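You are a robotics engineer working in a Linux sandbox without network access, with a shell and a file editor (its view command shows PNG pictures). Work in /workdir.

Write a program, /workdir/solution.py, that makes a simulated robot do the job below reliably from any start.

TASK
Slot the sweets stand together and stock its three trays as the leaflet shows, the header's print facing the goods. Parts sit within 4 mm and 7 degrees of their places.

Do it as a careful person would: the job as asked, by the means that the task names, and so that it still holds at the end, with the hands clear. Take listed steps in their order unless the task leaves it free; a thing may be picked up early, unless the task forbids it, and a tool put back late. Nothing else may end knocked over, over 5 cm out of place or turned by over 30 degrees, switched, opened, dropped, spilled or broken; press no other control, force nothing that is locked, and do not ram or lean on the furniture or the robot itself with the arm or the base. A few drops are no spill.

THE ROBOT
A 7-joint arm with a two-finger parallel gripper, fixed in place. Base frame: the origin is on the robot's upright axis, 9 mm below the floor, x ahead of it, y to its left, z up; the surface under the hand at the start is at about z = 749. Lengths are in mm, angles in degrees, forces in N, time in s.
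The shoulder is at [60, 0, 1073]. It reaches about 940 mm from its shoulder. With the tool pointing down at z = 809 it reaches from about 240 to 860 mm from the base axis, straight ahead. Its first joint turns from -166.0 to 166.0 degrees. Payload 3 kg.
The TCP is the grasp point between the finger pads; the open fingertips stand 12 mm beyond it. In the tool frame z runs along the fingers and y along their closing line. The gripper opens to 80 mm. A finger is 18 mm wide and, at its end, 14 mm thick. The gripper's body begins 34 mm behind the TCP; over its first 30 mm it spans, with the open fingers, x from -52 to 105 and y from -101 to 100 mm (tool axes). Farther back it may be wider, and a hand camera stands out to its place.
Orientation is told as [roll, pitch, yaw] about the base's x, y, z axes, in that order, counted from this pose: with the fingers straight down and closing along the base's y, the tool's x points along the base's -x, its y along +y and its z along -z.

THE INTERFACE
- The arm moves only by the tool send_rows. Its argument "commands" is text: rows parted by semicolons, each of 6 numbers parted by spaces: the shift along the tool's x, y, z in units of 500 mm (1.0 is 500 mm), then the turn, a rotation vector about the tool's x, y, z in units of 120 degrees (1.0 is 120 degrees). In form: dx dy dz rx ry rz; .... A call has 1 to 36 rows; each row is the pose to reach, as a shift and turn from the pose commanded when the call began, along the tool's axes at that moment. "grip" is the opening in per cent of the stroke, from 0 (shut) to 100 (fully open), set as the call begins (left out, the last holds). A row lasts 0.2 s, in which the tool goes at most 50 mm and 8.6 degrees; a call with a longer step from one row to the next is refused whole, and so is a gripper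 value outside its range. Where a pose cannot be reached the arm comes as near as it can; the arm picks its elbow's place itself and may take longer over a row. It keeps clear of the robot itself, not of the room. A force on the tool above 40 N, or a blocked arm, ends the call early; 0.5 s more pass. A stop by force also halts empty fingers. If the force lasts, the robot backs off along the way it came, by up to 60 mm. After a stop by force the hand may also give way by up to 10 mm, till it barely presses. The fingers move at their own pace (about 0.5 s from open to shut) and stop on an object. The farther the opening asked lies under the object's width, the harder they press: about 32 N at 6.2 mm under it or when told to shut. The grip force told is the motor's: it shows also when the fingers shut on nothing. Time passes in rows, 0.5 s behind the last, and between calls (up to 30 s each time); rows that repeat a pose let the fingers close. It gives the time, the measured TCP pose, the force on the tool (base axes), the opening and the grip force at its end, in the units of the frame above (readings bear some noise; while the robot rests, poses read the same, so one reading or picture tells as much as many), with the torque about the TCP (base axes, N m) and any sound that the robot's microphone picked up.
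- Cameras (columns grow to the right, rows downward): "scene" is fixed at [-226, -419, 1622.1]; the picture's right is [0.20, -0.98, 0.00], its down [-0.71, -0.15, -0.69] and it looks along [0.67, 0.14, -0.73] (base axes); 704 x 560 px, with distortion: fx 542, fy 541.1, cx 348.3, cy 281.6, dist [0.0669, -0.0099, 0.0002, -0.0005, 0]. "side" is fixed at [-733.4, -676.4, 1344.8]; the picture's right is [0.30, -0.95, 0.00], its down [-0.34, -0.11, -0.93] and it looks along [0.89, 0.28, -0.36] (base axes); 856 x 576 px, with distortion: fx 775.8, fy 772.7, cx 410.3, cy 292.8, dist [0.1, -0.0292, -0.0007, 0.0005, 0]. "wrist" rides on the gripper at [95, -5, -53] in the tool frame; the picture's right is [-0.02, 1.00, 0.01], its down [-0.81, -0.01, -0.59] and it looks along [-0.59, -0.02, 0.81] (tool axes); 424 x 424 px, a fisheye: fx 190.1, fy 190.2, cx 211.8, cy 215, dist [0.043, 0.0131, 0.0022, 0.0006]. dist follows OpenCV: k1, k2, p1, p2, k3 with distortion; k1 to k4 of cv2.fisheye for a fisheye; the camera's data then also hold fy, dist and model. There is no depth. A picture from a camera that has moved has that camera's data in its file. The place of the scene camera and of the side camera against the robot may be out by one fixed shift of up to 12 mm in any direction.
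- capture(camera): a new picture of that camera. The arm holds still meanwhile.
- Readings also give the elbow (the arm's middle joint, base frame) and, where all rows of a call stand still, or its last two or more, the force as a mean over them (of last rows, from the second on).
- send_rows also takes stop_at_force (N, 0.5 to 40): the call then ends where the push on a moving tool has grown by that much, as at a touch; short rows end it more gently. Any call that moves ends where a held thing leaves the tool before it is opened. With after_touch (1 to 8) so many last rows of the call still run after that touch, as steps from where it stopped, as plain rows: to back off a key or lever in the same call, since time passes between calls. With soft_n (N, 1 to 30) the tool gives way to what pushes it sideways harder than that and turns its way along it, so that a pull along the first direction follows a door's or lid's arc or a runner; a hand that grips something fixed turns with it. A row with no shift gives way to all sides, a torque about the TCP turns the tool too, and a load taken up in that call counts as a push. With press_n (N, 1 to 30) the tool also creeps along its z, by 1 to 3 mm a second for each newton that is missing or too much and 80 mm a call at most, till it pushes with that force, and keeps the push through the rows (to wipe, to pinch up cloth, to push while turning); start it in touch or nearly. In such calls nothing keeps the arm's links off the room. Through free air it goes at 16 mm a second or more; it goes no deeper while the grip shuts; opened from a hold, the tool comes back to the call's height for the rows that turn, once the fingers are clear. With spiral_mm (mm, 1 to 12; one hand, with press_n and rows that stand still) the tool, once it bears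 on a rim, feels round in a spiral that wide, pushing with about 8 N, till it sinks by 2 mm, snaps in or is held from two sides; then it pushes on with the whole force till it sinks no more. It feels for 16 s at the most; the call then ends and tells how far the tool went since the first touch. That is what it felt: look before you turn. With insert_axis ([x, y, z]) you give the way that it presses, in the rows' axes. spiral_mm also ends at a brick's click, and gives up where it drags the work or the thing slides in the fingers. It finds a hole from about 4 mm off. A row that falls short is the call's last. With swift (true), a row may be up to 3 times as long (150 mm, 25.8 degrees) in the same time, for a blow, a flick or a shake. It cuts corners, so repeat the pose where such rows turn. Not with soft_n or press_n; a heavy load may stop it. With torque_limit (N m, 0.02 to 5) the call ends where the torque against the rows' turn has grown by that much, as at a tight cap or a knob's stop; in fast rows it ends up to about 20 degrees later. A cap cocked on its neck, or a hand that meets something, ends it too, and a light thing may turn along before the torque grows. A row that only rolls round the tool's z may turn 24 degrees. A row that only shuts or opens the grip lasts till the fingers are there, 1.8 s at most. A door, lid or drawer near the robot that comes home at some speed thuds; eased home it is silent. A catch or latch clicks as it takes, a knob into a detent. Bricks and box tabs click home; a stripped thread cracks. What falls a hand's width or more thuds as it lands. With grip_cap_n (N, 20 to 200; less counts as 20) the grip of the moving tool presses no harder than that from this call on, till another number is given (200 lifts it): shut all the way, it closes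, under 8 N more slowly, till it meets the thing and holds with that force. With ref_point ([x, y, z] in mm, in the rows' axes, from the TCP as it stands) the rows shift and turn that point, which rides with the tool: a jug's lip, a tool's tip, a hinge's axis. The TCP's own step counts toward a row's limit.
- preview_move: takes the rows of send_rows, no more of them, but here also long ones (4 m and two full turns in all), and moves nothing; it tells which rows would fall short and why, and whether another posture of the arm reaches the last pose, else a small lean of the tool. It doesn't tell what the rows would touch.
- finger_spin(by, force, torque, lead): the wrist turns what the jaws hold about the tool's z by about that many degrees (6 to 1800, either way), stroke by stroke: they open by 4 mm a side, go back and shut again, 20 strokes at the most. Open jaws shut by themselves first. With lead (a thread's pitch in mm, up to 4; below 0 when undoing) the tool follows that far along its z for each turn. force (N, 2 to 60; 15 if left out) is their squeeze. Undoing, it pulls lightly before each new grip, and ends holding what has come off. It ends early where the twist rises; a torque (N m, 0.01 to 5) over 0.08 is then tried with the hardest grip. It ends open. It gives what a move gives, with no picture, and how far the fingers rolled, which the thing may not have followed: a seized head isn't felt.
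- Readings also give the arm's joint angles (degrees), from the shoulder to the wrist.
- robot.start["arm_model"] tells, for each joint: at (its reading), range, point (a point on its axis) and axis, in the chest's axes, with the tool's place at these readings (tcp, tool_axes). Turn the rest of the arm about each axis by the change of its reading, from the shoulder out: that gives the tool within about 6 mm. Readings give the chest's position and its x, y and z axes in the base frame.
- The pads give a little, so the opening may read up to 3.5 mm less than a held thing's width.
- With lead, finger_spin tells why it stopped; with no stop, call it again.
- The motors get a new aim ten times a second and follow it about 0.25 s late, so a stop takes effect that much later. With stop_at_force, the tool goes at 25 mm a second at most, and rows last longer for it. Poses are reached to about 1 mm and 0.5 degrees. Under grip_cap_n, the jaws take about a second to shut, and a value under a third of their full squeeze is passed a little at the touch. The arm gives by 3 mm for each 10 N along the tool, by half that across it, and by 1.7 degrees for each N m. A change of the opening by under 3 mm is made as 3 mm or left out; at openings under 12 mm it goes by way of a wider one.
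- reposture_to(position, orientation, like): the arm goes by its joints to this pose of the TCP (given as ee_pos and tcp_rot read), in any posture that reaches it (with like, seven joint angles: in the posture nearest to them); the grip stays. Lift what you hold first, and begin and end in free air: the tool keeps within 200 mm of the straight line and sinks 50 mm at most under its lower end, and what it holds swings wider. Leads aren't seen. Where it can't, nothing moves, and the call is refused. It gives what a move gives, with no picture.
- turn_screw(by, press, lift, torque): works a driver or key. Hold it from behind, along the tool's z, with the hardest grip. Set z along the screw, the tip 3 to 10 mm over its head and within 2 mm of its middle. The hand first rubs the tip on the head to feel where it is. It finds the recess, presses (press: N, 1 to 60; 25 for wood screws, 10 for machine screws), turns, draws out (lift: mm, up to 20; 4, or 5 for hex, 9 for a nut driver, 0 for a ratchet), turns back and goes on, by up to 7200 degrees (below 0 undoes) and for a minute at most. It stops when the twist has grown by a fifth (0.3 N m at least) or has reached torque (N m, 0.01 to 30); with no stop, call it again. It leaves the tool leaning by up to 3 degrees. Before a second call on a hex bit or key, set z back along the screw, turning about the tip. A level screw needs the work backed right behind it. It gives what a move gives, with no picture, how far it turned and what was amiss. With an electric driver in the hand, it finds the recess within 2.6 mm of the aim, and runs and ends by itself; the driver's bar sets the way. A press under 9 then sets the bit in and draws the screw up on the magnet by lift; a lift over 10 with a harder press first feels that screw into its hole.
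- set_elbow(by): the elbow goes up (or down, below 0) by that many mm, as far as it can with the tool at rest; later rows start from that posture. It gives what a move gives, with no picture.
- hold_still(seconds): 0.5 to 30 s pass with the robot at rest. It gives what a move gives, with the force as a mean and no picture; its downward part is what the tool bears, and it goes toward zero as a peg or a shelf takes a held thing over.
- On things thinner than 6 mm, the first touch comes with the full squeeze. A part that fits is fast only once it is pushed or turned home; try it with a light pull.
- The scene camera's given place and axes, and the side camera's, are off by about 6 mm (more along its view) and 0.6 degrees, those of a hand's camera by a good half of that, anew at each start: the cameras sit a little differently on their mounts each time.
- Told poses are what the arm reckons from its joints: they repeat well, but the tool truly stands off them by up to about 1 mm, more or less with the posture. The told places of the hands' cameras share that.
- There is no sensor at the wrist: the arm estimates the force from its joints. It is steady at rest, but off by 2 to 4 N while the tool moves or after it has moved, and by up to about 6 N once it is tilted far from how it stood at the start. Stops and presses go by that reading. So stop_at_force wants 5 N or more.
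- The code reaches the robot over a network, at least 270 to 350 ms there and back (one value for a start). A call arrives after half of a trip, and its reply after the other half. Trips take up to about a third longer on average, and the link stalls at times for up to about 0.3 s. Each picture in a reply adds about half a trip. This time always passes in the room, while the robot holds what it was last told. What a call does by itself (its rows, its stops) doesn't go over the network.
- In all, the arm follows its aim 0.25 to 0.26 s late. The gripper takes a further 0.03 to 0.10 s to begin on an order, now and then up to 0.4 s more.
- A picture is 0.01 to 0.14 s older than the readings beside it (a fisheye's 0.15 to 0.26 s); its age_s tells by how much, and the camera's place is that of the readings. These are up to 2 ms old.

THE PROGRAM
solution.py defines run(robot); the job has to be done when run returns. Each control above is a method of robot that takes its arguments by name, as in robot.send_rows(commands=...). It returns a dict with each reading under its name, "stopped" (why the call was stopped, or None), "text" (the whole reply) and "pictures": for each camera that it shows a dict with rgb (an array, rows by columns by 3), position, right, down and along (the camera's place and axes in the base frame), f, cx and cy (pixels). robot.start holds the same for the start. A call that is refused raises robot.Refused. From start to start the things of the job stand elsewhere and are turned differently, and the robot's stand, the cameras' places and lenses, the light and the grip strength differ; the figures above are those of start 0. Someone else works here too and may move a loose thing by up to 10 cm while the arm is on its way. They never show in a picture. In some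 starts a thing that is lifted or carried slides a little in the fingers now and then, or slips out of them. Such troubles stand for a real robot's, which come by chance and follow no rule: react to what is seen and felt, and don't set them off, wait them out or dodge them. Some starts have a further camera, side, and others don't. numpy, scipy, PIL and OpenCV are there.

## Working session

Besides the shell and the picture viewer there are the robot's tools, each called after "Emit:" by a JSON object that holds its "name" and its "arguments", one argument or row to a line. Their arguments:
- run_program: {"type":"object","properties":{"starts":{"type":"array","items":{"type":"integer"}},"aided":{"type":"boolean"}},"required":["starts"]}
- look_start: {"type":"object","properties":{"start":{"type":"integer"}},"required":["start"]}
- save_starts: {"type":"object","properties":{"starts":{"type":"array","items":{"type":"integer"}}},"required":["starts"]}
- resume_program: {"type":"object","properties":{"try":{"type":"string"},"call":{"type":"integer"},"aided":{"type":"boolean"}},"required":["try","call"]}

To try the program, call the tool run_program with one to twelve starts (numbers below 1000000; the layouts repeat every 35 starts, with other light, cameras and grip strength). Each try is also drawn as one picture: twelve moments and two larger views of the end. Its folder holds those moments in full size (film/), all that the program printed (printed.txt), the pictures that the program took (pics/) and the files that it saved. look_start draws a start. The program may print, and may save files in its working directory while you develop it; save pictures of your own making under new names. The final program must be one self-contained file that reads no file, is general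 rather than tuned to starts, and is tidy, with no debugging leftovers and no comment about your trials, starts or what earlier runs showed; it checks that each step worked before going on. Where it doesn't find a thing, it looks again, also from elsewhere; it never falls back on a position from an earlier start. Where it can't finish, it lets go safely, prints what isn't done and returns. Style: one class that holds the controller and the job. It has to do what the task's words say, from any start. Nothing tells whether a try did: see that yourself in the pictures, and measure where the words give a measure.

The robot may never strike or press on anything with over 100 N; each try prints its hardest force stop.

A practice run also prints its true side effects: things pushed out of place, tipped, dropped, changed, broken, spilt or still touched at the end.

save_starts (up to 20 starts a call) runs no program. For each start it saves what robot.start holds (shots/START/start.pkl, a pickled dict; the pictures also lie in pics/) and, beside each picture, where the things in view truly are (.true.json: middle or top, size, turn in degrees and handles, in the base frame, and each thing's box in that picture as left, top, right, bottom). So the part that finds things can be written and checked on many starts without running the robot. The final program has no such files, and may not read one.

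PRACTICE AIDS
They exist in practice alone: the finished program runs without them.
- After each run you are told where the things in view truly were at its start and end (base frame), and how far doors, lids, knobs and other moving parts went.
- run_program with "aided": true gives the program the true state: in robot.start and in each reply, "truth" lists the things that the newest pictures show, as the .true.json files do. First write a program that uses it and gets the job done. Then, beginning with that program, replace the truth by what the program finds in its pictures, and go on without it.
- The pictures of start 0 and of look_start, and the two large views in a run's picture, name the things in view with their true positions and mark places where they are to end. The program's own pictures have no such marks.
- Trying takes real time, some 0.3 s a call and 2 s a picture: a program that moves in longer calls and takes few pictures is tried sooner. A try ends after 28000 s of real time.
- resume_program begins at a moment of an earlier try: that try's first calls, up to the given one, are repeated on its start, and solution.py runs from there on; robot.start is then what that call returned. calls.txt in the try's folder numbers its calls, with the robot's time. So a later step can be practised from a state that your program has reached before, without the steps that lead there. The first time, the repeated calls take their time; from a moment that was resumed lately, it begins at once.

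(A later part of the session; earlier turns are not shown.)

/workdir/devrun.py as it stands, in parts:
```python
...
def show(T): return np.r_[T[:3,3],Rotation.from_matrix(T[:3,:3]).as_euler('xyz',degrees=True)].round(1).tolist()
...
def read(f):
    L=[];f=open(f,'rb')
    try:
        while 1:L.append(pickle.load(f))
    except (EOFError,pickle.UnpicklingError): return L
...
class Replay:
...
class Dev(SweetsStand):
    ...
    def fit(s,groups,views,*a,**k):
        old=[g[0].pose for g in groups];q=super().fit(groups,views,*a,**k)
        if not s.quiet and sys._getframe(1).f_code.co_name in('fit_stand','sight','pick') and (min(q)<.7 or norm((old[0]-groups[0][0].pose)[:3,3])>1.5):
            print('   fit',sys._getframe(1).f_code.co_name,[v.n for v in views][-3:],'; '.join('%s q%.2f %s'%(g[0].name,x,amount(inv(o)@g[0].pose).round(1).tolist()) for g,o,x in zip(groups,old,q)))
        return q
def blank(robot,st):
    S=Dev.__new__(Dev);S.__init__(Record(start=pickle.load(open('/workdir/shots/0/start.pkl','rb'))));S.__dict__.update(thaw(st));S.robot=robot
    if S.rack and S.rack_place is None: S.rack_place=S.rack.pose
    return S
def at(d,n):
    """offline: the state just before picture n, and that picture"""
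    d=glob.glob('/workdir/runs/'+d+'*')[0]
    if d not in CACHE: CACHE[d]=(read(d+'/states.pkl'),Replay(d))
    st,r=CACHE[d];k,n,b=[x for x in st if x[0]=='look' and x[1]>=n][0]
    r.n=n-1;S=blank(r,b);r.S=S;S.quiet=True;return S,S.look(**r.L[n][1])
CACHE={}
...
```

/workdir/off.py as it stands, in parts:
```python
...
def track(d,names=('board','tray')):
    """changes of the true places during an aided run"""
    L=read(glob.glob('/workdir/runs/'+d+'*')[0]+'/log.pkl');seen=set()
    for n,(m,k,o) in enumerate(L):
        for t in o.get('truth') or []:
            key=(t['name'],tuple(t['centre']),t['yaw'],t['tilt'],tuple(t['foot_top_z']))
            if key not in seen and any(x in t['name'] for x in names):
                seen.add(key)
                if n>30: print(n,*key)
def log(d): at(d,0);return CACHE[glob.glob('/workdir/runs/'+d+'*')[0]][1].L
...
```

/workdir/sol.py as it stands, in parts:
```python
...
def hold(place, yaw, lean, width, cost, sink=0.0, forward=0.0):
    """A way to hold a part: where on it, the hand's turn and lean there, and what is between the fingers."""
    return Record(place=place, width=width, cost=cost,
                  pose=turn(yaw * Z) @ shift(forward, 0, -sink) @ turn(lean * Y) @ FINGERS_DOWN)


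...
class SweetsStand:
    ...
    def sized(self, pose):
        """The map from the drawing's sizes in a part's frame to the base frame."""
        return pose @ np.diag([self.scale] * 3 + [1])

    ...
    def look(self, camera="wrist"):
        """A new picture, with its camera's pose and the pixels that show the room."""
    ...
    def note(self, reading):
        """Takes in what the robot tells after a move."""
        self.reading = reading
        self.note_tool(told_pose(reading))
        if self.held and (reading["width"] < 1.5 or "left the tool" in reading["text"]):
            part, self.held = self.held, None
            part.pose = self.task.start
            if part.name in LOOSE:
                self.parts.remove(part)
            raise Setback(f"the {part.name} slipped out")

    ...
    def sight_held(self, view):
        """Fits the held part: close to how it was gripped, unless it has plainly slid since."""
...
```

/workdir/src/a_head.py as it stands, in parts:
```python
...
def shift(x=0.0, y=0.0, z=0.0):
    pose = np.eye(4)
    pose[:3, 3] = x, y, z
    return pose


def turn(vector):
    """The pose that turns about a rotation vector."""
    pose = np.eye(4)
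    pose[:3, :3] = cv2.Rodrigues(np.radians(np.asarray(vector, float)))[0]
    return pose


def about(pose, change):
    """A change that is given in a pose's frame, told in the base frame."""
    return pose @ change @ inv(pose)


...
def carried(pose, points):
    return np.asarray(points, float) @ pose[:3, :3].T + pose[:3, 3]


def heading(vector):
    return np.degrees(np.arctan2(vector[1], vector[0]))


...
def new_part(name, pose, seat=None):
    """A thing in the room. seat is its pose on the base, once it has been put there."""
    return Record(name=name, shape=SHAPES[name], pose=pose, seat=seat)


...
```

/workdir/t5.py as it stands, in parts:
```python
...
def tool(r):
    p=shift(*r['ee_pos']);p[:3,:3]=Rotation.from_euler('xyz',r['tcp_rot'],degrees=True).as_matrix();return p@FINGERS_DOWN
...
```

View /workdir/v/a.png

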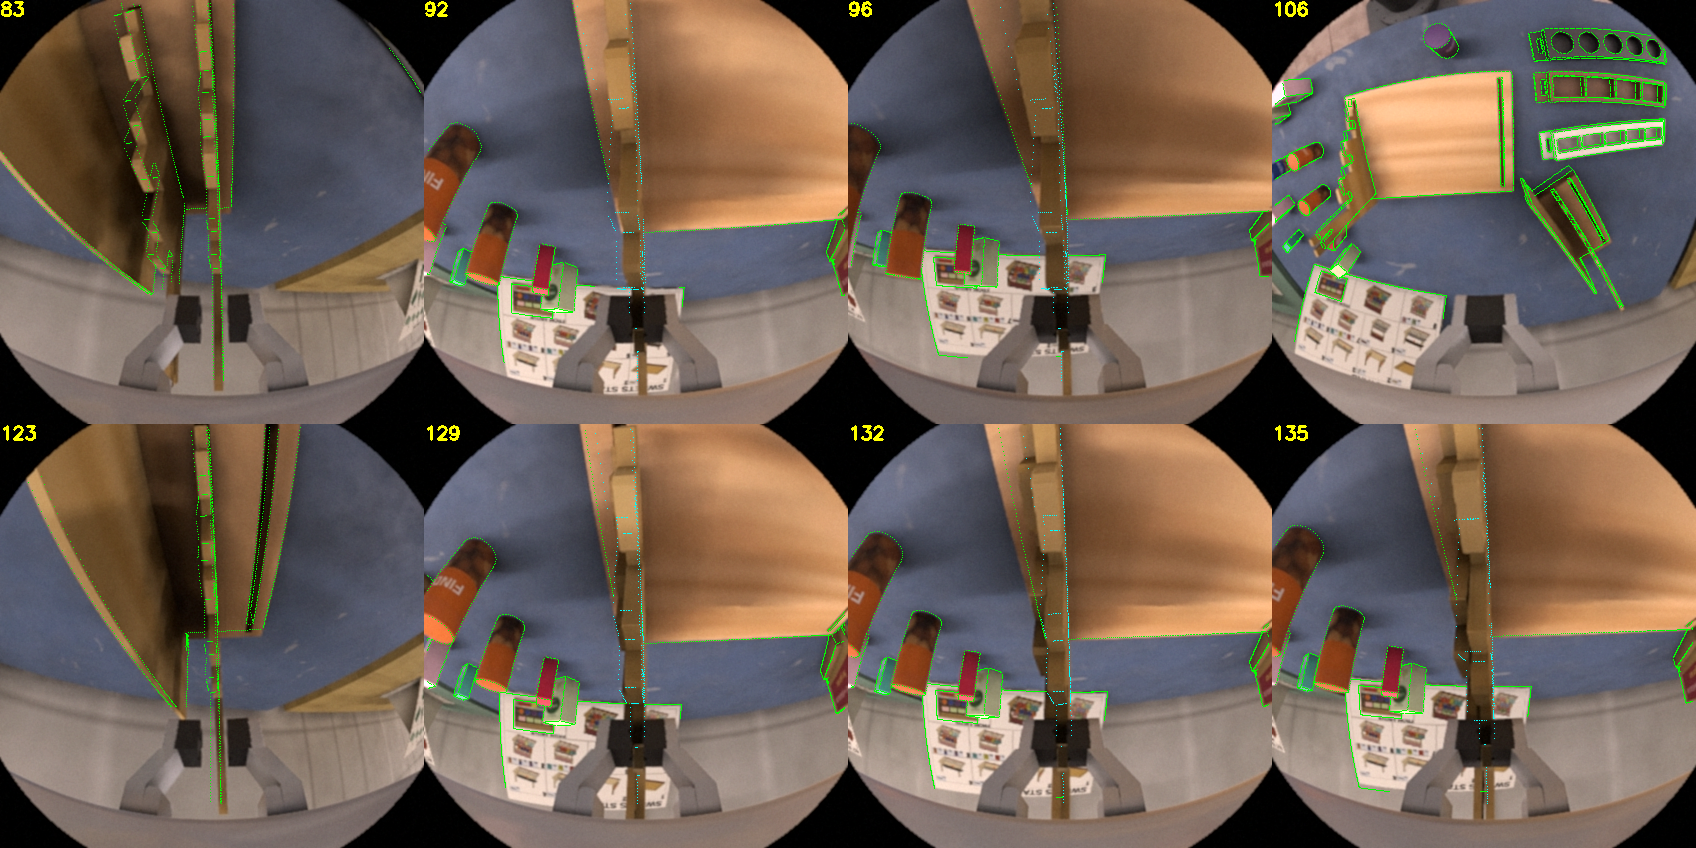

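```bash
cd /workdir && cat > t12.py <<'E'
from off import *
import sys,contextlib,io
def err(S,d,n,p):
    c=carried(S.sized(p.pose),[0,0,90]);T=true(d,n,'board')
    if not T: return None
    t=min(T,key=lambda t:norm(t[0]-c))
    return np.r_[(c-t[0])@p.pose[:3,:3],t[2]].round(1).tolist()
for d in sorted(glob.glob('runs/0[12]*_start*')):
    d=d[5:]
    if not os.path.exists('runs/'+d+'/states.pkl') or d[:3] not in sys.argv[1:]: continue
    CACHE.clear();at(d+'/',0) if 0 else None
    st=read('runs/'+d+'/states.pkl');r=Replay('runs/'+d);CACHE['/workdir/runs/'+d]=(st,r)
    true=lambda d,n,name:[(t['centre'],t['yaw'],t['tilt']) for t in r.L[n][2].get('truth',[]) if name in t['name']]
    L=[x for x in st if x[0]=='look'];prev=None;was=False
    for i,(k,n,b) in enumerate(L):
        if n>260: break
        S=blank(r,b);h=S.held and S.held.shape is BOARD
        if h and not was:
            P=blank(r,L[i-1][2]);q=new_part('side board',S.task.start)
            line='%s %d %s pick %s'%(d[:3]+d[9:],n,[round(x) for x in np.array(show(S.task.hold@FINGERS_DOWN))[[0,2,4,5]]],err(S,d,L[i-1][1],q)[:3]);g=[]
        if h: 
            r.n=n-1;r.S=S;v=S.look()
            with contextlib.redirect_stdout(io.StringIO()): S.sight_held(v)
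            g.append(err(S,d,n,S.held));seat=S.task.seat
        if was and not h:
            p=min([p for p in S.parts if p.shape is BOARD],key=lambda p:norm(p.pose-S.base.pose@seat))
            print(line,'gate',g[1] if len(g)>1 else g,len(g),'seat',err(S,d,n,p))
        was=h
E
python3 t12.py 019 022 026 029
```

```text
01910 45 [19, 78, -20, 0] pick [0.9, 1.3, -0.9] gate [0.0, 0.6, -0.5, 1.0] 2 seat [0.7, 0.4, 0.2, 0.0]
01910 69 [21, 82, -26, 0] pick [1.5, 1.1, -0.4] gate [0.2, 0.7, -0.9, 3.0] 3 seat [1.3, 0.3, -0.3, 1.0]
01911 54 [20, 83, -20, 0] pick [-0.2, 0.5, 0.1] gate [-0.7, 0.4, 0.4, 0.0] 2 seat [-0.5, -0.2, 0.6, 0.0]
01911 79 [32, 91, -39, 0] pick [-0.6, 0.1, 0.1] gate [0.1, -0.0, 0.5, 0.0] 2 seat [-0.6, -0.6, -0.0, 0.0]
01913 37 [72, 162, 0, 0] pick [0.3, -0.3, -0.4] gate [0.8, -0.2, -0.9, 0.0] 2 seat [1.3, 0.6, -0.3, 1.0]
01913 60 [72, 162, 0, 0] pick [-0.0, -0.7, -0.4] gate [1.1, 0.2, -0.6, 0.0] 6 seat [1.2, -0.2, -0.3, 0.0]
01914 35 [74, 166, 0, 0] pick [-0.1, -1.4, -0.9] gate [0.5, -0.3, -0.1, 0.0] 2 seat [0.9, -0.5, -0.4, 0.0]
01914 58 [74, 166, 0, 0] pick [-0.4, -1.3, -0.9] gate [0.2, -0.4, -0.9, 0.0] 2 seat [0.7, 0.2, -1.5, 0.0]
01915 56 [18, 78, -20, 0] pick [-0.2, 0.2, 0.3] gate [1.1, -0.2, 0.1, 0.0] 2 seat [0.2, 1.1, -0.4, 0.0]
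01915 79 [21, 82, -26, 0] pick [0.3, -0.1, 0.3] gate [0.9, 0.2, 0.6, 0.0] 2 seat [4.4, 0.3, 0.2, 0.0]
0198 37 [20, 84, -20, 0] pick [-0.7, 0.6, -0.5] gate [-0.1, 0.1, -0.8, 0.0] 2 seat [0.4, 1.4, -0.1, 0.0]
0198 63 [20, 88, -20, 0] pick [-0.4, 0.4, -0.5] gate [0.9, 0.0, -0.2, 0.0] 2 seat [0.3, 1.1, -0.4, 0.0]
02216 56 [72, 161, 0, 0] pick [-0.4, -0.6, -0.5] gate [0.2, -0.7, 0.4, 0.0] 3 seat [8.0, 1.7, -0.3, 2.0]
02216 82 [72, 161, 0, 0] pick [-0.8, -0.2, -0.5] gate [0.1, 0.0, 0.4, 0.0] 2 seat [0.9, -0.3, -0.6, 0.0]
02217 46 [19, 79, -20, 0] pick [-0.0, -0.5, -0.3] gate [-0.0, 0.5, 1.2, 1.0] 3 seat [4.3, 2.1, 0.1, 2.0]
02217 71 [73, 162, -20, 0] pick [0.7, -0.3, -0.3] gate [0.6, 0.1, -0.5, 0.0] 2 seat [9.9, -0.4, 0.2, 1.0]
02218 48 [19, 78, -20, 0] pick [0.3, 0.2, 0.4] gate [-0.1, -0.1, 0.4, 0.0] 2 seat [1.1, -0.7, 0.8, 0.0]
02218 73 [72, 160, 0, 0] pick [0.7, 0.8, 0.4] gate [-0.1, 0.3, -0.2, 0.0] 6 seat [0.3, -1.6, 0.3, 1.0]
02219 36 [19, 79, -20, 0] pick [-0.3, 0.3, -0.1] gate [-0.6, 0.8, 0.6, 0.0] 2 seat [-0.1, -0.0, 0.2, 0.0]
02219 59 [72, 162, -20, 0] pick [-0.1, 0.4, -0.1] gate [-0.2, 0.5, 0.3, 0.0] 2 seat [0.2, -0.4, -0.2, 0.0]
02220 47 [19, 81, -20, 0] pick [0.5, -0.3, 0.6] gate [-0.2, 0.3, 0.5, 0.0] 2 seat [-0.5, 0.5, 0.8, 0.0]
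02220 70 [74, 166, -20, 0] pick [0.4, 0.6, 0.6] gate [-0.1, -0.3, 0.8, 0.0] 2 seat [-0.2, -0.9, 0.4, 1.0]
02221 58 [74, 165, 0, 0] pick [0.3, 0.6, -0.3] gate [-0.1, 0.2, -0.9, 0.0] 2 seat [7.9, 2.3, -0.3, 1.0]
02221 81 [19, 81, -20, 0] pick [-0.1, 0.6, -0.3] gate [-0.0, 1.3, 0.2, 0.0] 2 seat [-1.3, 0.3, 0.0, 1.0]
02222 36 [73, 163, 0, 0] pick [0.0, -1.2, 0.1] gate [0.7, -0.7, 0.2, 1.0] 2 seat [8.6, 1.4, 0.1, 2.0]
02222 59 [19, 80, -20, 0] pick [-0.4, -0.8, 0.1] gate [-0.9, -0.3, 0.3, 1.0] 2 seat [-0.5, 0.2, -0.0, 0.0]
02223 35 [19, 80, -20, 0] pick [-0.8, 1.5, -1.2] gate [0.9, 1.4, -0.4, 1.0] 2 seat [2.0, 2.9, -1.7, 1.0]
02223 62 [73, 164, 0, 0] pick [0.0, 0.4, -1.2] gate [0.1, 2.0, -0.6, 0.0] 4 seat [11.3, -1.0, -0.5, 1.0]
02224 46 [20, 82, -20, 0] pick [-0.4, 1.2, -0.7] gate [-0.8, 0.6, -0.5, 1.0] 2 seat [-0.3, 0.8, -0.3, 0.0]
02224 83 [20, 86, -20, 0] pick [-0.2, 0.9, -0.7] gate [-0.3, 0.8, -0.4, 0.0] 2 seat [-0.2, -1.8, -0.6, 2.0]
02225 36 [76, 171, 0, 0] pick [0.0, 0.9, -1.4] gate [0.1, 1.5, -1.1, 0.0] 4 seat [7.3, 3.3, -0.8, 1.0]
02225 65 [76, 171, 0, 0] pick [0.2, 1.6, -1.4] gate [-0.3, 1.3, -1.1, 0.0] 2 seat [9.6, -0.4, -1.1, 1.0]
02626 74 [19, 79, -20, 0] pick [0.3, 0.9, -1.5] gate [0.0, 0.5, -0.6, 0.0] 2 seat [-0.5, 0.4, -1.5, 0.0]
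02626 102 [22, 83, -26, 0] pick [0.8, 1.7, -1.5] gate [-0.5, 1.0, -0.1, 0.0] 2 seat [-1.0, -0.3, -1.0, 0.0]
02627 73 [18, 78, -20, 0] pick [-0.3, 0.3, -0.5] gate [0.3, 0.3, 0.2, 0.0] 2 seat [-0.0, 0.8, 0.0, 0.0]
02627 101 [18, 82, -20, 0] pick [0.1, -0.1, -0.5] gate [0.3, 0.2, -0.8, 0.0] 2 seat [3.1, -2.0, -0.1, 2.0]
02628 61 [74, 166, 0, 0] pick [-0.5, -0.4, 0.3] gate [0.1, 0.0, -0.0, 0.0] 2 seat [8.6, 1.9, 0.8, 1.0]
02628 93 [19, 85, -20, 0] pick [0.5, -0.0, 0.3] gate [-0.0, -0.0, 0.4, 0.0] 3 seat [-1.3, 0.1, 0.1, 0.0]
02629 61 [20, 83, -20, 0] pick [-0.2, -0.4, 0.2] gate [-0.1, 0.4, 0.6, 0.0] 2 seat [0.8, -0.2, 0.4, 0.0]
02629 89 [20, 87, -20, 0] pick [-0.3, 0.1, 0.2] gate [0.3, 0.5, 0.1, 0.0] 2 seat [0.0, -1.3, 0.4, 1.0]
02630 61 [75, 167, 0, 0] pick [-0.5, 0.9, -0.8] gate [-1.0, -0.1, -0.5, 0.0] 2 seat [-0.7, 0.1, -1.0, 0.0]
02630 90 [75, 167, -20, 0] pick [0.6, 1.0, -0.8] gate [-0.9, -0.4, -1.0, 0.0] 2 seat [-1.1, -2.1, -1.2, 1.0]
02631 100 [20, 84, -20, 0] pick [-0.0, 0.4, 0.2] gate [-0.4, 0.4, 0.3, 0.0] 2 seat [-0.6, 0.5, 0.3, 0.0]
02631 129 [32, 94, -39, 0] pick [-0.1, 0.5, 0.2] gate [-0.6, 0.6, -0.3, 0.0] 10 seat [-1.4, 0.3, 0.5, 0.0]
02632 51 [76, 168, 0, 90] pick [0.8, 0.3, -0.3] gate [-0.6, 0.1, -0.4, 1.0] 2 seat [0.0, 0.4, 0.2, 1.0]
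02632 79 [76, 168, 0, 90] pick [0.4, -0.5, -0.3] gate [0.1, -0.4, -0.7, 1.0] 2 seat [0.2, -0.9, 0.4, 1.0]
02633 51 [75, 166, 0, 90] pick [0.2, 0.7, -0.2] gate [-0.6, 0.6, -0.4, 0.0] 2 seat [0.1, 0.4, -0.1, 1.0]
02633 79 [75, 166, 0, 90] pick [-0.5, -0.0, -0.2] gate [0.1, 0.5, -0.2, 0.0] 2 seat [-0.7, -0.3, 0.1, 0.0]
02634 61 [71, 159, 0, 0] pick [0.2, 0.4, -0.2] gate [0.2, 0.1, 0.1, 0.0] 2 seat [0.6, -0.3, 0.3, 0.0]
02634 90 [18, 78, -20, 0] pick [-1.6, -0.2, 0.0] gate [-2.5, 0.6, 1.2, 3.0] 9 seat [-2.2, -0.3, 0.1, 0.0]
029175 89 [22, 80, -26, 0] pick [-10.3, -0.1, -0.1] gate [-8.5, 0.6, 1.7, 0.0] 3 seat [-9.9, 2.8, -6.7, 5.0]
029178 53 [76, 170, 0, 0] pick [0.9, 0.9, -0.7] gate [0.8, 0.0, -0.8, 1.0] 2 seat [11.1, 1.4, -0.4, 1.0]
029178 81 [20, 83, -20, 0] pick [0.2, 1.5, -0.7] gate [0.3, -0.4, -0.3, 0.0] 3 seat [0.5, -0.6, -0.8, 0.0]
029179 62 [77, 169, 15, 90] pick [0.4, -0.1, -0.6] gate [-0.1, 0.4, -0.3, 0.0] 2 seat [8.3, 2.2, -0.3, 1.0]
029179 90 [20, 88, -20, 0] pick [0.5, -0.0, -0.6] gate [-0.4, -0.1, -0.5, 0.0] 2 seat [-0.3, 1.0, -0.5, 0.0]
029183 142 [20, 84, -20, 0] pick [1.1, 0.6, -0.7] gate [1.0, 0.3, -0.6, 0.0] 8 seat [0.4, 0.2, -0.6, 0.0]
029183 193 [20, 88, -20, 0] pick [1.0, 0.7, -0.7] gate [0.2, 0.2, -0.7, 0.0] 2 seat [0.6, -0.6, -1.0, 0.0]
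```

```bash
cd /workdir && for d in runs/028_start*; do echo "## $d"; uniq -c $d/printed.txt | cut -c1-120 | head -14; done; sed -n 60,100p runs/028_start178/calls.txt | cut -c1-150
```

```text
## runs/028_start175
      3 Setback: things have moved round the side board
      2 Setback: the side board has caught on the rim
      1 Setback: the side board slipped out
      1 Setback: things have moved round the side board
      1 Not done: side board, side board, white tray, black tray, brown tray, header, mint pack, mint pack, lemon pack, 
## runs/028_start176
      1 The stand is built and stocked.
## runs/028_start177
      1 Setback: the pistachio pack slipped out
      1 Setback: the rose pack slipped out
      1 The stand is built and stocked.
## runs/028_start178
      2 Setback: the side board has caught on the rim
      1 Setback: something is in the place of the side board
      1 Setback: the side board slipped out
      3 Setback: things have moved round the side board
      1 Not done: side board, white tray, black tray, brown tray, header, mint pack, mint pack, lemon pack, cherry pack,
## runs/028_start179
      1 Setback: the side board does not sit right
      1 Setback: the black tray slipped out
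      1 Setback: things have moved round the header
      1 The stand is built and stocked.
## runs/028_start180
      1 The stand is built and stocked.
## runs/028_start181
      1 Setback: the rose pack slipped out
      1 Setback: things have moved round the white tray
      1 Setback: the rose pack slipped out
      1 The stand is built and stocked.
## runs/028_start182
      1 Setback: the mint pack slipped out
      5 Setback: cannot get hold of the mint pack
      1 Not done: mint pack, hazelnut tube, peanut tube, raisin tube, peanut tube, hazelnut tube, rose pack, pistachio p
## runs/028_start183
      1 Setback: cannot make out the order of the goods
      8 Setback: the side board has caught on the rim
      1 The stand is built and stocked.
## runs/028_start184
      4 Setback: cannot make out the order of the goods
      1 Setback: the side board has caught on the rim
      1 Setback: the side board does not sit right
      7 Setback: the stand has moved
      1 Not done: side board, white tray, black tray, brown tray, header, mint pack, mint pack, lemon pack, cherry pack,
60 162.1 s send_rows
61 164.3 s send_rows
62 167.3 s send_rows
63 168.6 s send_rows
64 170.7 s send_rows
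65 174.4 s send_rows
66 177.7 s send_rows
67 181.4 s send_rows
68 182.7 s send_rows
69 183.0 s capture
70 186.0 s send_rows
71 187.2 s send_rows
72 187.6 s capture
73 191.8 s send_rows
74 196.8 s send_rows
75 198.1 s send_rows
76 198.5 s capture
77 202.3 s send_rows
78 204.3 s send_rows
79 206.4 s send_rows
80 212.2 s send_rows
81 213.7 s send_rows
82 214.1 s capture
83 215.8 s send_rows
84 217.7 s send_rows
85 218.1 s capture
86 221.1 s send_rows
87 222.8 s send_rows
88 224.8 s send_rows
89 225.2 s capture
90 228.1 s send_rows
91 233.6 s send_rows
92 234.9 s send_rows
93 235.2 s capture
94 239.9 s send_rows
95 241.1 s send_rows
96 241.5 s capture
97 245.3 s send_rows
98 246.6 s send_rows
99 247.0 s capture
100 254.8 s send_rows
```

```bash
cd /workdir && grep -H "slipped out" runs/0*/out.txt runs/0*/printed.txt 2>/dev/null | sed 's/runs\///; s/\/[a-z]*.txt:Setback: the//; s/ slipped out//' | tr '\n' ';'; echo; grep -l "left the tool" runs/0*/out.txt runs/0*/printed.txt | tr '\n' ' '; python3 - <<'E'
from off import *
for d in sorted(glob.glob('runs/0[12]*_start*')):
    if not os.path.exists(d+'/log.pkl'): continue
    txt=''.join(open(f).read() for f in glob.glob(d+'/*.txt'))
    if 'left the tool' not in txt and 'slipped' not in txt: continue
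    L=read(d+'/log.pkl');g=None
    for n,(m,k,o) in enumerate(L):
        if k.get('grip')==0: g=(n,o['ee_pos'],o['width'])
        if 'left the tool' in o.get('text',''): print(d,n-g[0],'width',g[2],'moved',np.round(np.subtract(o['ee_pos'],g[1])))
E
```

```text
018_start8/out.txt:SETBACK the rose pack;018_start8/out.txt:SETBACK the pistachio pack;018_start8/out.txt:    raise Setback(f"the {part.name}");018_start8/out.txt:sol.Setback: the pistachio pack;019_start13/out.txt:SETBACK the rose pack;019_start14/out.txt:SETBACK the mint pack;019_start8/out.txt:SETBACK the pistachio pack;021_start14 rose pack;021_start14 peanut tube;022_start21 raisin tube;022_start21 hazelnut tube;022_start21 pistachio pack;022_start21 pistachio pack;022_start24 side board;022_start24 hazelnut tube;026_start27 white tray;026_start27 cherry pack;026_start33 brown tray;028_start175 side board;028_start177 pistachio pack;028_start177 rose pack;028_start178 side board;028_start179 black tray;028_start181 rose pack;028_start181 rose pack;028_start182 mint pack;
runs/018_start11/out.txt runs/018_start12/out.txt runs/018_start8/out.txt runs/019_start13/out.txt runs/019_start14/out.txt runs/019_start8/out.txt runs/021_start14/out.txt runs/022_start21/out.txt runs/022_start24/out.txt runs/026_start27/out.txt runs/026_start33/out.txt runs/018_start11 2 width 5.5 moved [  0.   0. 112.]
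runs/018_start11 2 width 4.0 moved [ 14. -18. 123.]
runs/018_start12 2 width 3.8 moved [ 1. -9. 84.]
runs/018_start8 2 width 47.9 moved [ 29. -14.  89.]
runs/018_start8 2 width 50.4 moved [-48.  56.  90.]
runs/018_start8 2 width 50.0 moved [ 64. 243.  90.]
runs/019_start13 2 width 46.8 moved [-156.  190.   89.]
runs/019_start14 2 width 20.5 moved [-94. 285. 203.]
runs/019_start8 1 width 50.0 moved [ 0. -0. 24.]Traceback (most recent call last):
  File "<stdin>", line 9, in <module>
TypeError: 'NoneType' object is not subscriptable
```

```bash
cd /workdir && python3 - <<'E'
from off import *
for d in sorted(glob.glob('runs/02*_start*')):
    if not os.path.exists(d+'/log.pkl'): continue
    txt=''.join(open(f).read() for f in glob.glob(d+'/*.txt'))
    if 'left the tool' not in txt and 'slipped' not in txt: continue
    L=read(d+'/log.pkl');g=None
    for n,(m,k,o) in enumerate(L):
        if k.get('grip')==0: g=(n,o['ee_pos'],o['width'])
        if g and 'left the tool' in o.get('text',''): print(d,n,n-g[0],'width',g[2],'moved',np.round(np.subtract(o['ee_pos'],g[1])))
E
grep -A14 "side board slipped" runs/022_start24/out.txt | cut -c1-160; cat stub_slip.py; ls runs/028_start178 runs/028_start178/film
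```

```text
runs/021_start14 69 1 width 48.3 moved [ -2. -11.  88.]
runs/021_start14 156 2 width 32.7 moved [-102.  187.  228.]
runs/022_start21 322 2 width 32.5 moved [-50. 286.  90.]
runs/022_start21 361 2 width 32.7 moved [ 45. 105.  91.]
runs/022_start21 479 2 width 47.7 moved [-17. -15.  88.]
runs/022_start21 545 1 width 47.5 moved [-0.  0. 25.]
runs/022_start24 68 2 width 5.5 moved [ 0. -9. 85.]
runs/022_start24 361 2 width 33.2 moved [-184.  130.  206.]
runs/026_start27 130 2 width 44.0 moved [13.  4. 88.]
runs/026_start27 336 2 width 19.6 moved [-24.  18.  88.]
runs/026_start33 163 2 width 46.7 moved [ 16. -38. 162.]
Setback: the side board slipped out
FOUND True []
== side board @75 t=220 cpu=52
   plan side board cost 17.4 open 6/10 rise 0.0 [19.6, 0.0, 86.4, 0.0, -20.0, 0.0] [789.0, 58.0, -239.0, 19.0, -6.0, 71.0]
   width 5.5 5.9 25.6
   gate [0 0] [0. 0.] True [-0.5  0.  -6.4] 3.8
   off [-0.1  0.7 -0.2 -0.2 -0.2  0.2] [-0.3, -2.7, 10.5]
   press 1.9 [ 525.   53. -275.   -0.    0.  -23.] [0.1 0.4 0.4] [-3.4, -3.9, 19.6]
   sits side board [0.99 0.53 0.86 0.64] [-0.3  0.3  0. ] [-1.4 -0. ]
   sits side board [1.03 0.64 0.93 0.64] [0. 0. 0.] [-0. -0.]
== white tray @98 t=277 cpu=56
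   plan white tray cost 4.1 open 18/10 rise 0.0 [0.0, 0.0, 15.0, 0.0, 0.0, 90.0] [684.0, 65.0, -315.0, -0.0, 0.0, 73.0]
   width 46.9 47.1 25.0
   gate [122   0] [0. 0.] True [-0.2  0.3 -5.4] 0.1
   gate [-122    0] [0. 0.] True [ 0.2 -0.  -5.4] 0.6
import sys; sys.path.insert(0,'/workdir')
from devrun import *
def run(robot):
    d,mark,name,c=('019_start13',350,'rose',(826,108)) if robot.start['t']>800 else ('019_start14',257,'mint',(715,-160))
    S=begin(robot,(d,mark))
    sys.stdout=open('out.txt','w',buffering=1)
    S.tool=told_pose(robot.start);S.quiet=False
    S.parts.remove(min((p for p in S.parts if name in p.name and p.seat is None),key=lambda p:norm(p.pose[:2,3]-(c or 0))))
    try:
        S.recover();S.run();S.mark('END')
    except Exception: print('FAILED',traceback.format_exc()[-900:])
runs/028_start178:
calls.txt
film
film.png
pics
printed.txt
solution.py

runs/028_start178/film:
00_0s.png
01_20s.png
02_47s.png
03_77s.png
04_130s.png
05_156s.png
06_186s.png
07_225s.png
08_269s.png
09_337s.png
10_395s.png
11_458s.png
```

```bash
cd /workdir && cat > t13.py <<'E'
from off import *
import sys,contextlib,io,collections
Q=collections.defaultdict(list)
for d in sorted(glob.glob('runs/0[12]*_start*')):
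    d=d[5:]
    if not os.path.exists('runs/'+d+'/states.pkl') or d[:3] not in sys.argv[1:]: continue
    st=read('runs/'+d+'/states.pkl');r=Replay('runs/'+d)
    for k,n,b in st:
        if k!='look' or n>330: continue
        S=blank(r,b)
        if not S.held or S.held.shape not in (BOARD,HEADER): continue
        r.n=n-1;r.S=S;v=S.look();p=S.held
        frame = shift(*S.tool[:3, 3]) @ turn((heading(S.tool[:3, 1]) - 90) * Z);q=[]
        for dx in (0,6,-6):
            p.pose=about(frame,shift(dx))@S.tool@S.grip
            q.append(S.fit([[p]], [v], (0.3, 0.25, 0.05, 0.1, 0.2, 0.1), (3, 2, 2), frame)[0])
        key=p.name+str(np.round(np.array(show(S.task.hold@FINGERS_DOWN))[[2,5]]/[80,90]).astype(int))
        Q[key].append(q)
        if q[0]<.75: print(d,n,key,np.round(q,2))
for k,q in Q.items(): print(k,len(q),np.percentile(q,[5,50,95],axis=0).T.round(2).tolist())
E
python3 t13.py 022 026 029; grep -h SLID runs/02[26]*/out.txt | awk '{$1="";$2="";print}' | tr '\n' ' ' | cut -c1-2500
```

```text
022_start17 46 side board[1 0] [0.7  0.57 0.51]
022_start17 53 side board[1 0] [0.52 0.52 0.37]
022_start20 47 side board[1 0] [0.66 0.52 0.5 ]
022_start20 50 side board[1 0] [0.66 0.49 0.48]
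022_start20 70 side board[2 0] [0.67 0.48 0.53]
022_start20 73 side board[2 0] [0.75 0.55 0.61]
022_start20 165 header[ 1 -1] [0.72 0.72 0.7 ]
022_start21 81 side board[1 0] [0.64 0.48 0.44]
022_start21 84 side board[1 0] [0.73 0.45 0.42]
022_start22 62 side board[1 0] [0.68 0.54 0.4 ]
022_start22 168 header[ 1 -1] [0.69 0.69 0.7 ]
022_start23 35 side board[1 0] [0.36 0.19 0.11]
022_start23 188 header[ 1 -1] [0.57 0.53 0.59]
022_start24 46 side board[1 0] [0.71 0.52 0.44]
022_start25 166 header[ 1 -1] [0.73 0.65 0.73]
026_start26 102 side board[1 0] [0.75 0.51 0.4 ]
026_start26 216 header[ 1 -1] [0.74 0.79 0.46]
026_start26 220 header[ 1 -1] [0.71 0.8  0.49]
026_start26 223 header[ 1 -1] [0.6  0.56 0.51]
026_start26 226 header[ 1 -1] [0.66 0.52 0.48]
026_start27 73 side board[1 0] [0.7  0.35 0.41]
026_start27 101 side board[1 0] [0.68 0.49 0.46]
026_start27 235 header[ 1 -1] [0.67 0.55 0.63]
026_start29 64 side board[1 0] [0.72 0.46 0.48]
026_start30 90 side board[2 0] [0.74 0.57 0.58]
026_start30 214 header[1 1] [0.72 0.71 0.72]
026_start30 217 header[1 1] [0.7  0.68 0.72]
026_start30 219 header[1 1] [0.7  0.69 0.69]
026_start30 221 header[1 1] [0.55 0.56 0.57]
026_start30 224 header[1 1] [0.74 0.73 0.76]
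026_start31 142 side board[1 0] [0.48 0.37 0.33]
026_start31 271 header[1 1] [0.6  0.47 0.52]
026_start31 274 header[1 1] [0.64 0.49 0.54]
026_start31 277 header[1 1] [0.69 0.52 0.6 ]
026_start32 190 header[ 1 -1] [0.6  0.38 0.49]
026_start32 193 header[ 1 -1] [0.67 0.44 0.61]
026_start32 195 header[ 1 -1] [0.65 0.43 0.61]
026_start32 197 header[ 1 -1] [0.55 0.43 0.54]
026_start32 200 header[ 1 -1] [0.56 0.42 0.47]
026_start32 203 header[ 1 -1] [0.68 0.49 0.57]
026_start32 206 header[ 1 -1] [0.71 0.52 0.62]
026_start33 214 header[ 1 -1] [0.74 0.8  0.65]
026_start33 221 header[ 1 -1] [0.72 0.72 0.73]
026_start33 224 header[ 1 -1] [0.73 0.84 0.71]
026_start34 90 side board[1 0] [0.55 0.47 0.5 ]
026_start34 96 side board[1 0] [0.68 0.64 0.52]
026_start34 102 side board[1 0] [0.71 0.6  0.48]
026_start34 111 side board[1 0] [0.71 0.53 0.49]
026_start34 114 side board[1 0] [0.75 0.54 0.54]
026_start34 237 header[1 1] [0.71 0.59 0.64]
029_start175 89 side board[1 0] [0.45 0.53 0.38]
029_start175 92 side board[1 0] [0.43 0.48 0.38]
029_start175 96 side board[1 0] [0.46 0.47 0.44]
029_start175 129 side board[1 0] [0.32 0.3  0.25]
029_start175 132 side board[1 0] [0.25 0.23 0.25]
029_start175 135 side board[1 0] [0.44 0.57 0.39]
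029_start175 138 side board[1 0] [0.47 0.49 0.51]
029_start175 141 side board[1 0] [0.66 0.57 0.56]
029_start175 144 side board[1 0] [0.65 0.55 0.56]
029_start175 147 side board[1 0] [0.61 0.47 0.57]
029_start175 150 side board[1 0] [0.65 0.65 0.56]
029_start175 153 side board[1 0] [0.72 0.69 0.62]
029_start175 156 side board[1 0] [0.69 0.66 0.62]
029_start175 159 side board[1 0] [0.71 0.65 0.62]
029_start175 162 side board[1 0] [0.7  0.66 0.62]
029_start175 165 side board[1 0] [0.71 0.67 0.61]
029_start175 168 side board[1 0] [0.71 0.67 0.63]
029_start175 171 side board[1 0] [0.74 0.68 0.64]
029_start175 174 side board[1 0] [0.71 0.71 0.63]
029_start175 177 side board[1 0] [0.72 0.69 0.61]
029_start175 180 side board[1 0] [0.69 0.66 0.6 ]
029_start175 183 side board[1 0] [0.73 0.69 0.66]
029_start175 186 side board[1 0] [0.73 0.72 0.65]
029_start175 189 side board[1 0] [0.75 0.68 0.64]
029_start175 192 side board[1 0] [0.69 0.63 0.63]
029_start175 195 side board[1 0] [0.7  0.62 0.64]
029_start175 199 side board[1 0] [0.47 0.4  0.42]
029_start175 202 side board[1 0] [0.41 0.38 0.34]
029_start175 205 side board[1 0] [0.47 0.38 0.38]
029_start175 208 side board[1 0] [0.48 0.5  0.38]
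029_start175 211 side board[1 0] [0.56 0.54 0.4 ]
029_start175 214 side board[1 0] [0.53 0.44 0.45]
029_start175 217 side board[1 0] [0.56 0.57 0.48]
029_start175 220 side board[1 0] [0.56 0.52 0.47]
029_start175 223 side board[1 0] [0.64 0.61 0.55]
029_start175 226 side board[1 0] [0.59 0.6  0.47]
029_start175 229 side board[1 0] [0.67 0.62 0.57]
029_start175 232 side board[1 0] [0.65 0.55 0.44]
029_start175 235 side board[1 0] [0.59 0.5  0.45]
029_start175 238 side board[1 0] [0.68 0.61 0.55]
029_start175 241 side board[1 0] [0.63 0.6  0.45]
029_start175 245 side board[1 0] [0.21 0.2  0.12]
029_start175 253 side board[1 0] [0.4  0.35 0.36]
029_start175 256 side board[1 0] [0.35 0.28 0.31]
029_start175 260 side board[1 0] [0.33 0.27 0.32]
029_start175 263 side board[1 0] [0.48 0.5  0.36]
029_start175 266 side board[1 0] [0.56 0.56 0.42]
029_start175 269 side board[1 0] [0.62 0.64 0.52]
029_start175 272 side board[1 0] [0.61 0.65 0.5 ]
029_start175 275 side board[1 0] [0.6  0.64 0.47]
029_start175 278 side board[1 0] [0.63 0.67 0.43]
029_start175 281 side board[1 0] [0.43 0.58 0.36]
029_start175 284 side board[1 0] [0.62 0.62 0.56]
029_start175 287 side board[1 0] [0.55 0.55 0.55]
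029_start175 290 side board[1 0] [0.5  0.61 0.41]
029_start175 293 side board[1 0] [0.52 0.61 0.42]
029_start175 296 side board[1 0] [0.48 0.62 0.41]
029_start175 300 side board[1 0] [0.2  0.24 0.18]
029_start175 308 side board[1 0] [0.45 0.56 0.49]
029_start175 312 side board[1 0] [0.14 0.17 0.15]
029_start175 315 side board[1 0] [0.2  0.22 0.18]
029_start175 319 side board[1 0] [0.4  0.37 0.3 ]
029_start175 322 side board[1 0] [0.47 0.47 0.34]
029_start175 325 side board[1 0] [0.69 0.6  0.59]
029_start175 328 side board[1 0] [0.49 0.59 0.41]
029_start179 62 side board[2 1] [0.68 0.39 0.49]
029_start179 90 side board[1 0] [0.7  0.42 0.42]
029_start183 149 side board[1 0] [0.52 0.43 0.43]
side board[2 0] 41 [[0.75, 0.83, 0.89], [0.5, 0.61, 0.78], [0.42, 0.61, 0.69]]
header[1 1] 93 [[0.7, 0.93, 0.98], [0.53, 0.91, 0.97], [0.58, 0.92, 0.97]]
side board[1 0] 135 [[0.34, 0.7, 0.83], [0.28, 0.54, 0.68], [0.29, 0.48, 0.63]]
header[ 1 -1] 90 [[0.62, 0.86, 0.99], [0.46, 0.87, 0.99], [0.49, 0.87, 0.99]]
side board[2 1] 10 [[0.72, 0.85, 0.94], [0.38, 0.44, 0.54], [0.3, 0.4, 0.5]]
  [-0.6, -0.2, -1.2, 0.0, -2.0, -0.0]   [-0.0, -0.1, -0.6, -0.0, -0.4, -0.0]   [0.0, -0.0, -0.6, -0.0, -0.1, 0.2]   [-0.0, 0.2, 1.2, 0.2, -1.2, 0.0]   [-0.0, -0.0, 0.8, 0.1, -2.3, -0.0]   [0.0, -0.1, -0.6, -0.0, -1.2, -0.0]   [-0.5, 0.1, -1.3, 0.0, -0.8, 0.0]   [-0.0, 0.1, -0.0, -0.0, 3.3, 0.1]   [-0.0, -0.0, -1.1, 0.0, -0.1, -0.0]   [-0.1, -0.0, -0.8, -0.0, -0.0, 0.0]   [-0.0, 0.1, -0.5, -0.0, -1.3, 0.0]   [-0.6, 0.1, -0.8, -0.0, 0.3, -0.0]   [-0.5, 0.1, -0.8, 0.0, -2.3, 0.0]   [-0.1, 0.5, 0.8, -0.0, -1.0, 0.1]   [-0.0, -0.0, 0.0, 0.0, -2.9, 0.0]   [-0.0, 0.0, -0.9, 0.0, -0.1, -0.0]   [0.3, 0.2, -0.2, 0.0, -1.8, -0.0]   [0.2, 0.1, -0.8, -0.0, 3.0, -0.0]   [0.5, 0.3, -0.4, -0.0, -1.7, 0.0]   [-0.2, -0.0,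 0.2, -0.0, 8.4, 0.0]   [-0.1, 0.1, -0.7, 0.0, -1.9, 0.0]   [-0.1, 0.3, 0.2, 0.0, -2.0, 0.1]   [-0.0, 0.2, -0.3, 0.0, -1.1, -0.0]   [-0.2, 0.2, 2.8, -0.0, -0.1, 0.0]   [-0.1, 0.1, 6.0, 0.0, -0.1, -0.0]   [-0.1, -0.6, -4.0, -0.1, 0.0, -0.0]   [0.0, 0.1, -1.3, 0.0, -1.1, 0.0]   [0.0, 0.0, 0.3, 0.0, -1.2, -0.0]   [0.0, 0.1, 0.3, -0.0, -1.8, 0.0]   [0.0, 0.2, -0.1, -0.0, -1.1, 0.0]   [0.0, 0.1, 0.2, -0.0, -1.3, 0.0]   [-0.2, 0.5, -0.7, 0.0, 0.3, 0.1]   [0.1, 0.5, 6.2, 0.0, -0.1, 0.2]   [0.0, 0.5, -1.1, 0.0, -0.2, -0.1]   [0.0, 0.5, -1.0, 0.1, -0.2, -0.2]   [-0.0, 0.4, -1.3, 0.0, -0.1, 0.0]   [-0.0, 0.4, -1.0, 0.0, 0.2, 0.0]   [0.2, 0.5, -1.5, 0.0, 0.8, 0.0]   [0.0, 0.3, -1.0, -0.0, 0.3, 0.0]   [-0.5, 0.6, -0.7, -0.0, -1.6, 0.0]   [-0.1, 0.4, -0.7, 0.0, -0.1, -0.0]   [-0.4, 0.4, -0.6, 0.0, -1.3, -0.0]   [0.0, 0.1, -0.8, -0.0, -1.3, -0.0]   [-0.1, 0.4, -0.6, -0.0, -0.2, 0.0]   [0.0, -0.7, -0.6, 0.0, -0.2, -0.2]   [0.0, -0.6, -0.8, 0.0, -0.1, 0.2]   [0.1, -0.7, -1.4, -0.3, 0.2, -0.1]   [-0.0, -0.3, -0.7, 0.0, 0.1, 0.0]   [0.0, -0.5, -0.8, 0.0, 0.1, -0.0]   [-0.2, -0.3, -0.5, -0.0, -1.4, -0.0]   [0.0, -0.3, -1.1, 0.0, -0.2, -0.0]   [-0.1, -0.5, -0.7, 0.1, -0.1, -0.0]   [-0.1, -0.1, -0.9, 0.0, 0.1, 0.0]   [0.0, -0.5, -0.7, 0.1, 0.2, -0.0]   [-0.2, -0.5, -0.6, 0.0, -0.8, -0.0]   [-0.1, -0.3, -1.1, -0.1, -0.1, 0.0]   [-0.1, 1.5, -0.3, 0.0, -0.2, 0.1]   [0.0, 1.3, -0.1, 0.1, -0.6, -0.1]   [-0.0, 1.6, -0.0, 0.0, -0.1, 0.2]   [-0.0, 1.5, -0.7, -0.1, -0.1, 0.2]   [-0.0, 1.5, 1.9, 0.2, -0.9, 0.1]   [0.1, 0.9, -0.6, -0.0, -1.0, -0.0]   [0.1, 1.1, -0.4, -0.0, -1.6, 0.0]   [0.0, 1.3, -0.9, -0.1, -1.1, 0.1]   [0.0, 1.2, -0.6, -0.0, -1.0, 0.0]   [-0.0, 1.2, 0.1, -0.0, -1.3, 0.0]   [0.0, 1.1, -1.0, -0.1, -0.3, 0.0]   [-0.3, 1.1, 0.4, -0.0, 0.0, -0.0]   [-0.3, 1.5, -0.6, -0.0, -1
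```

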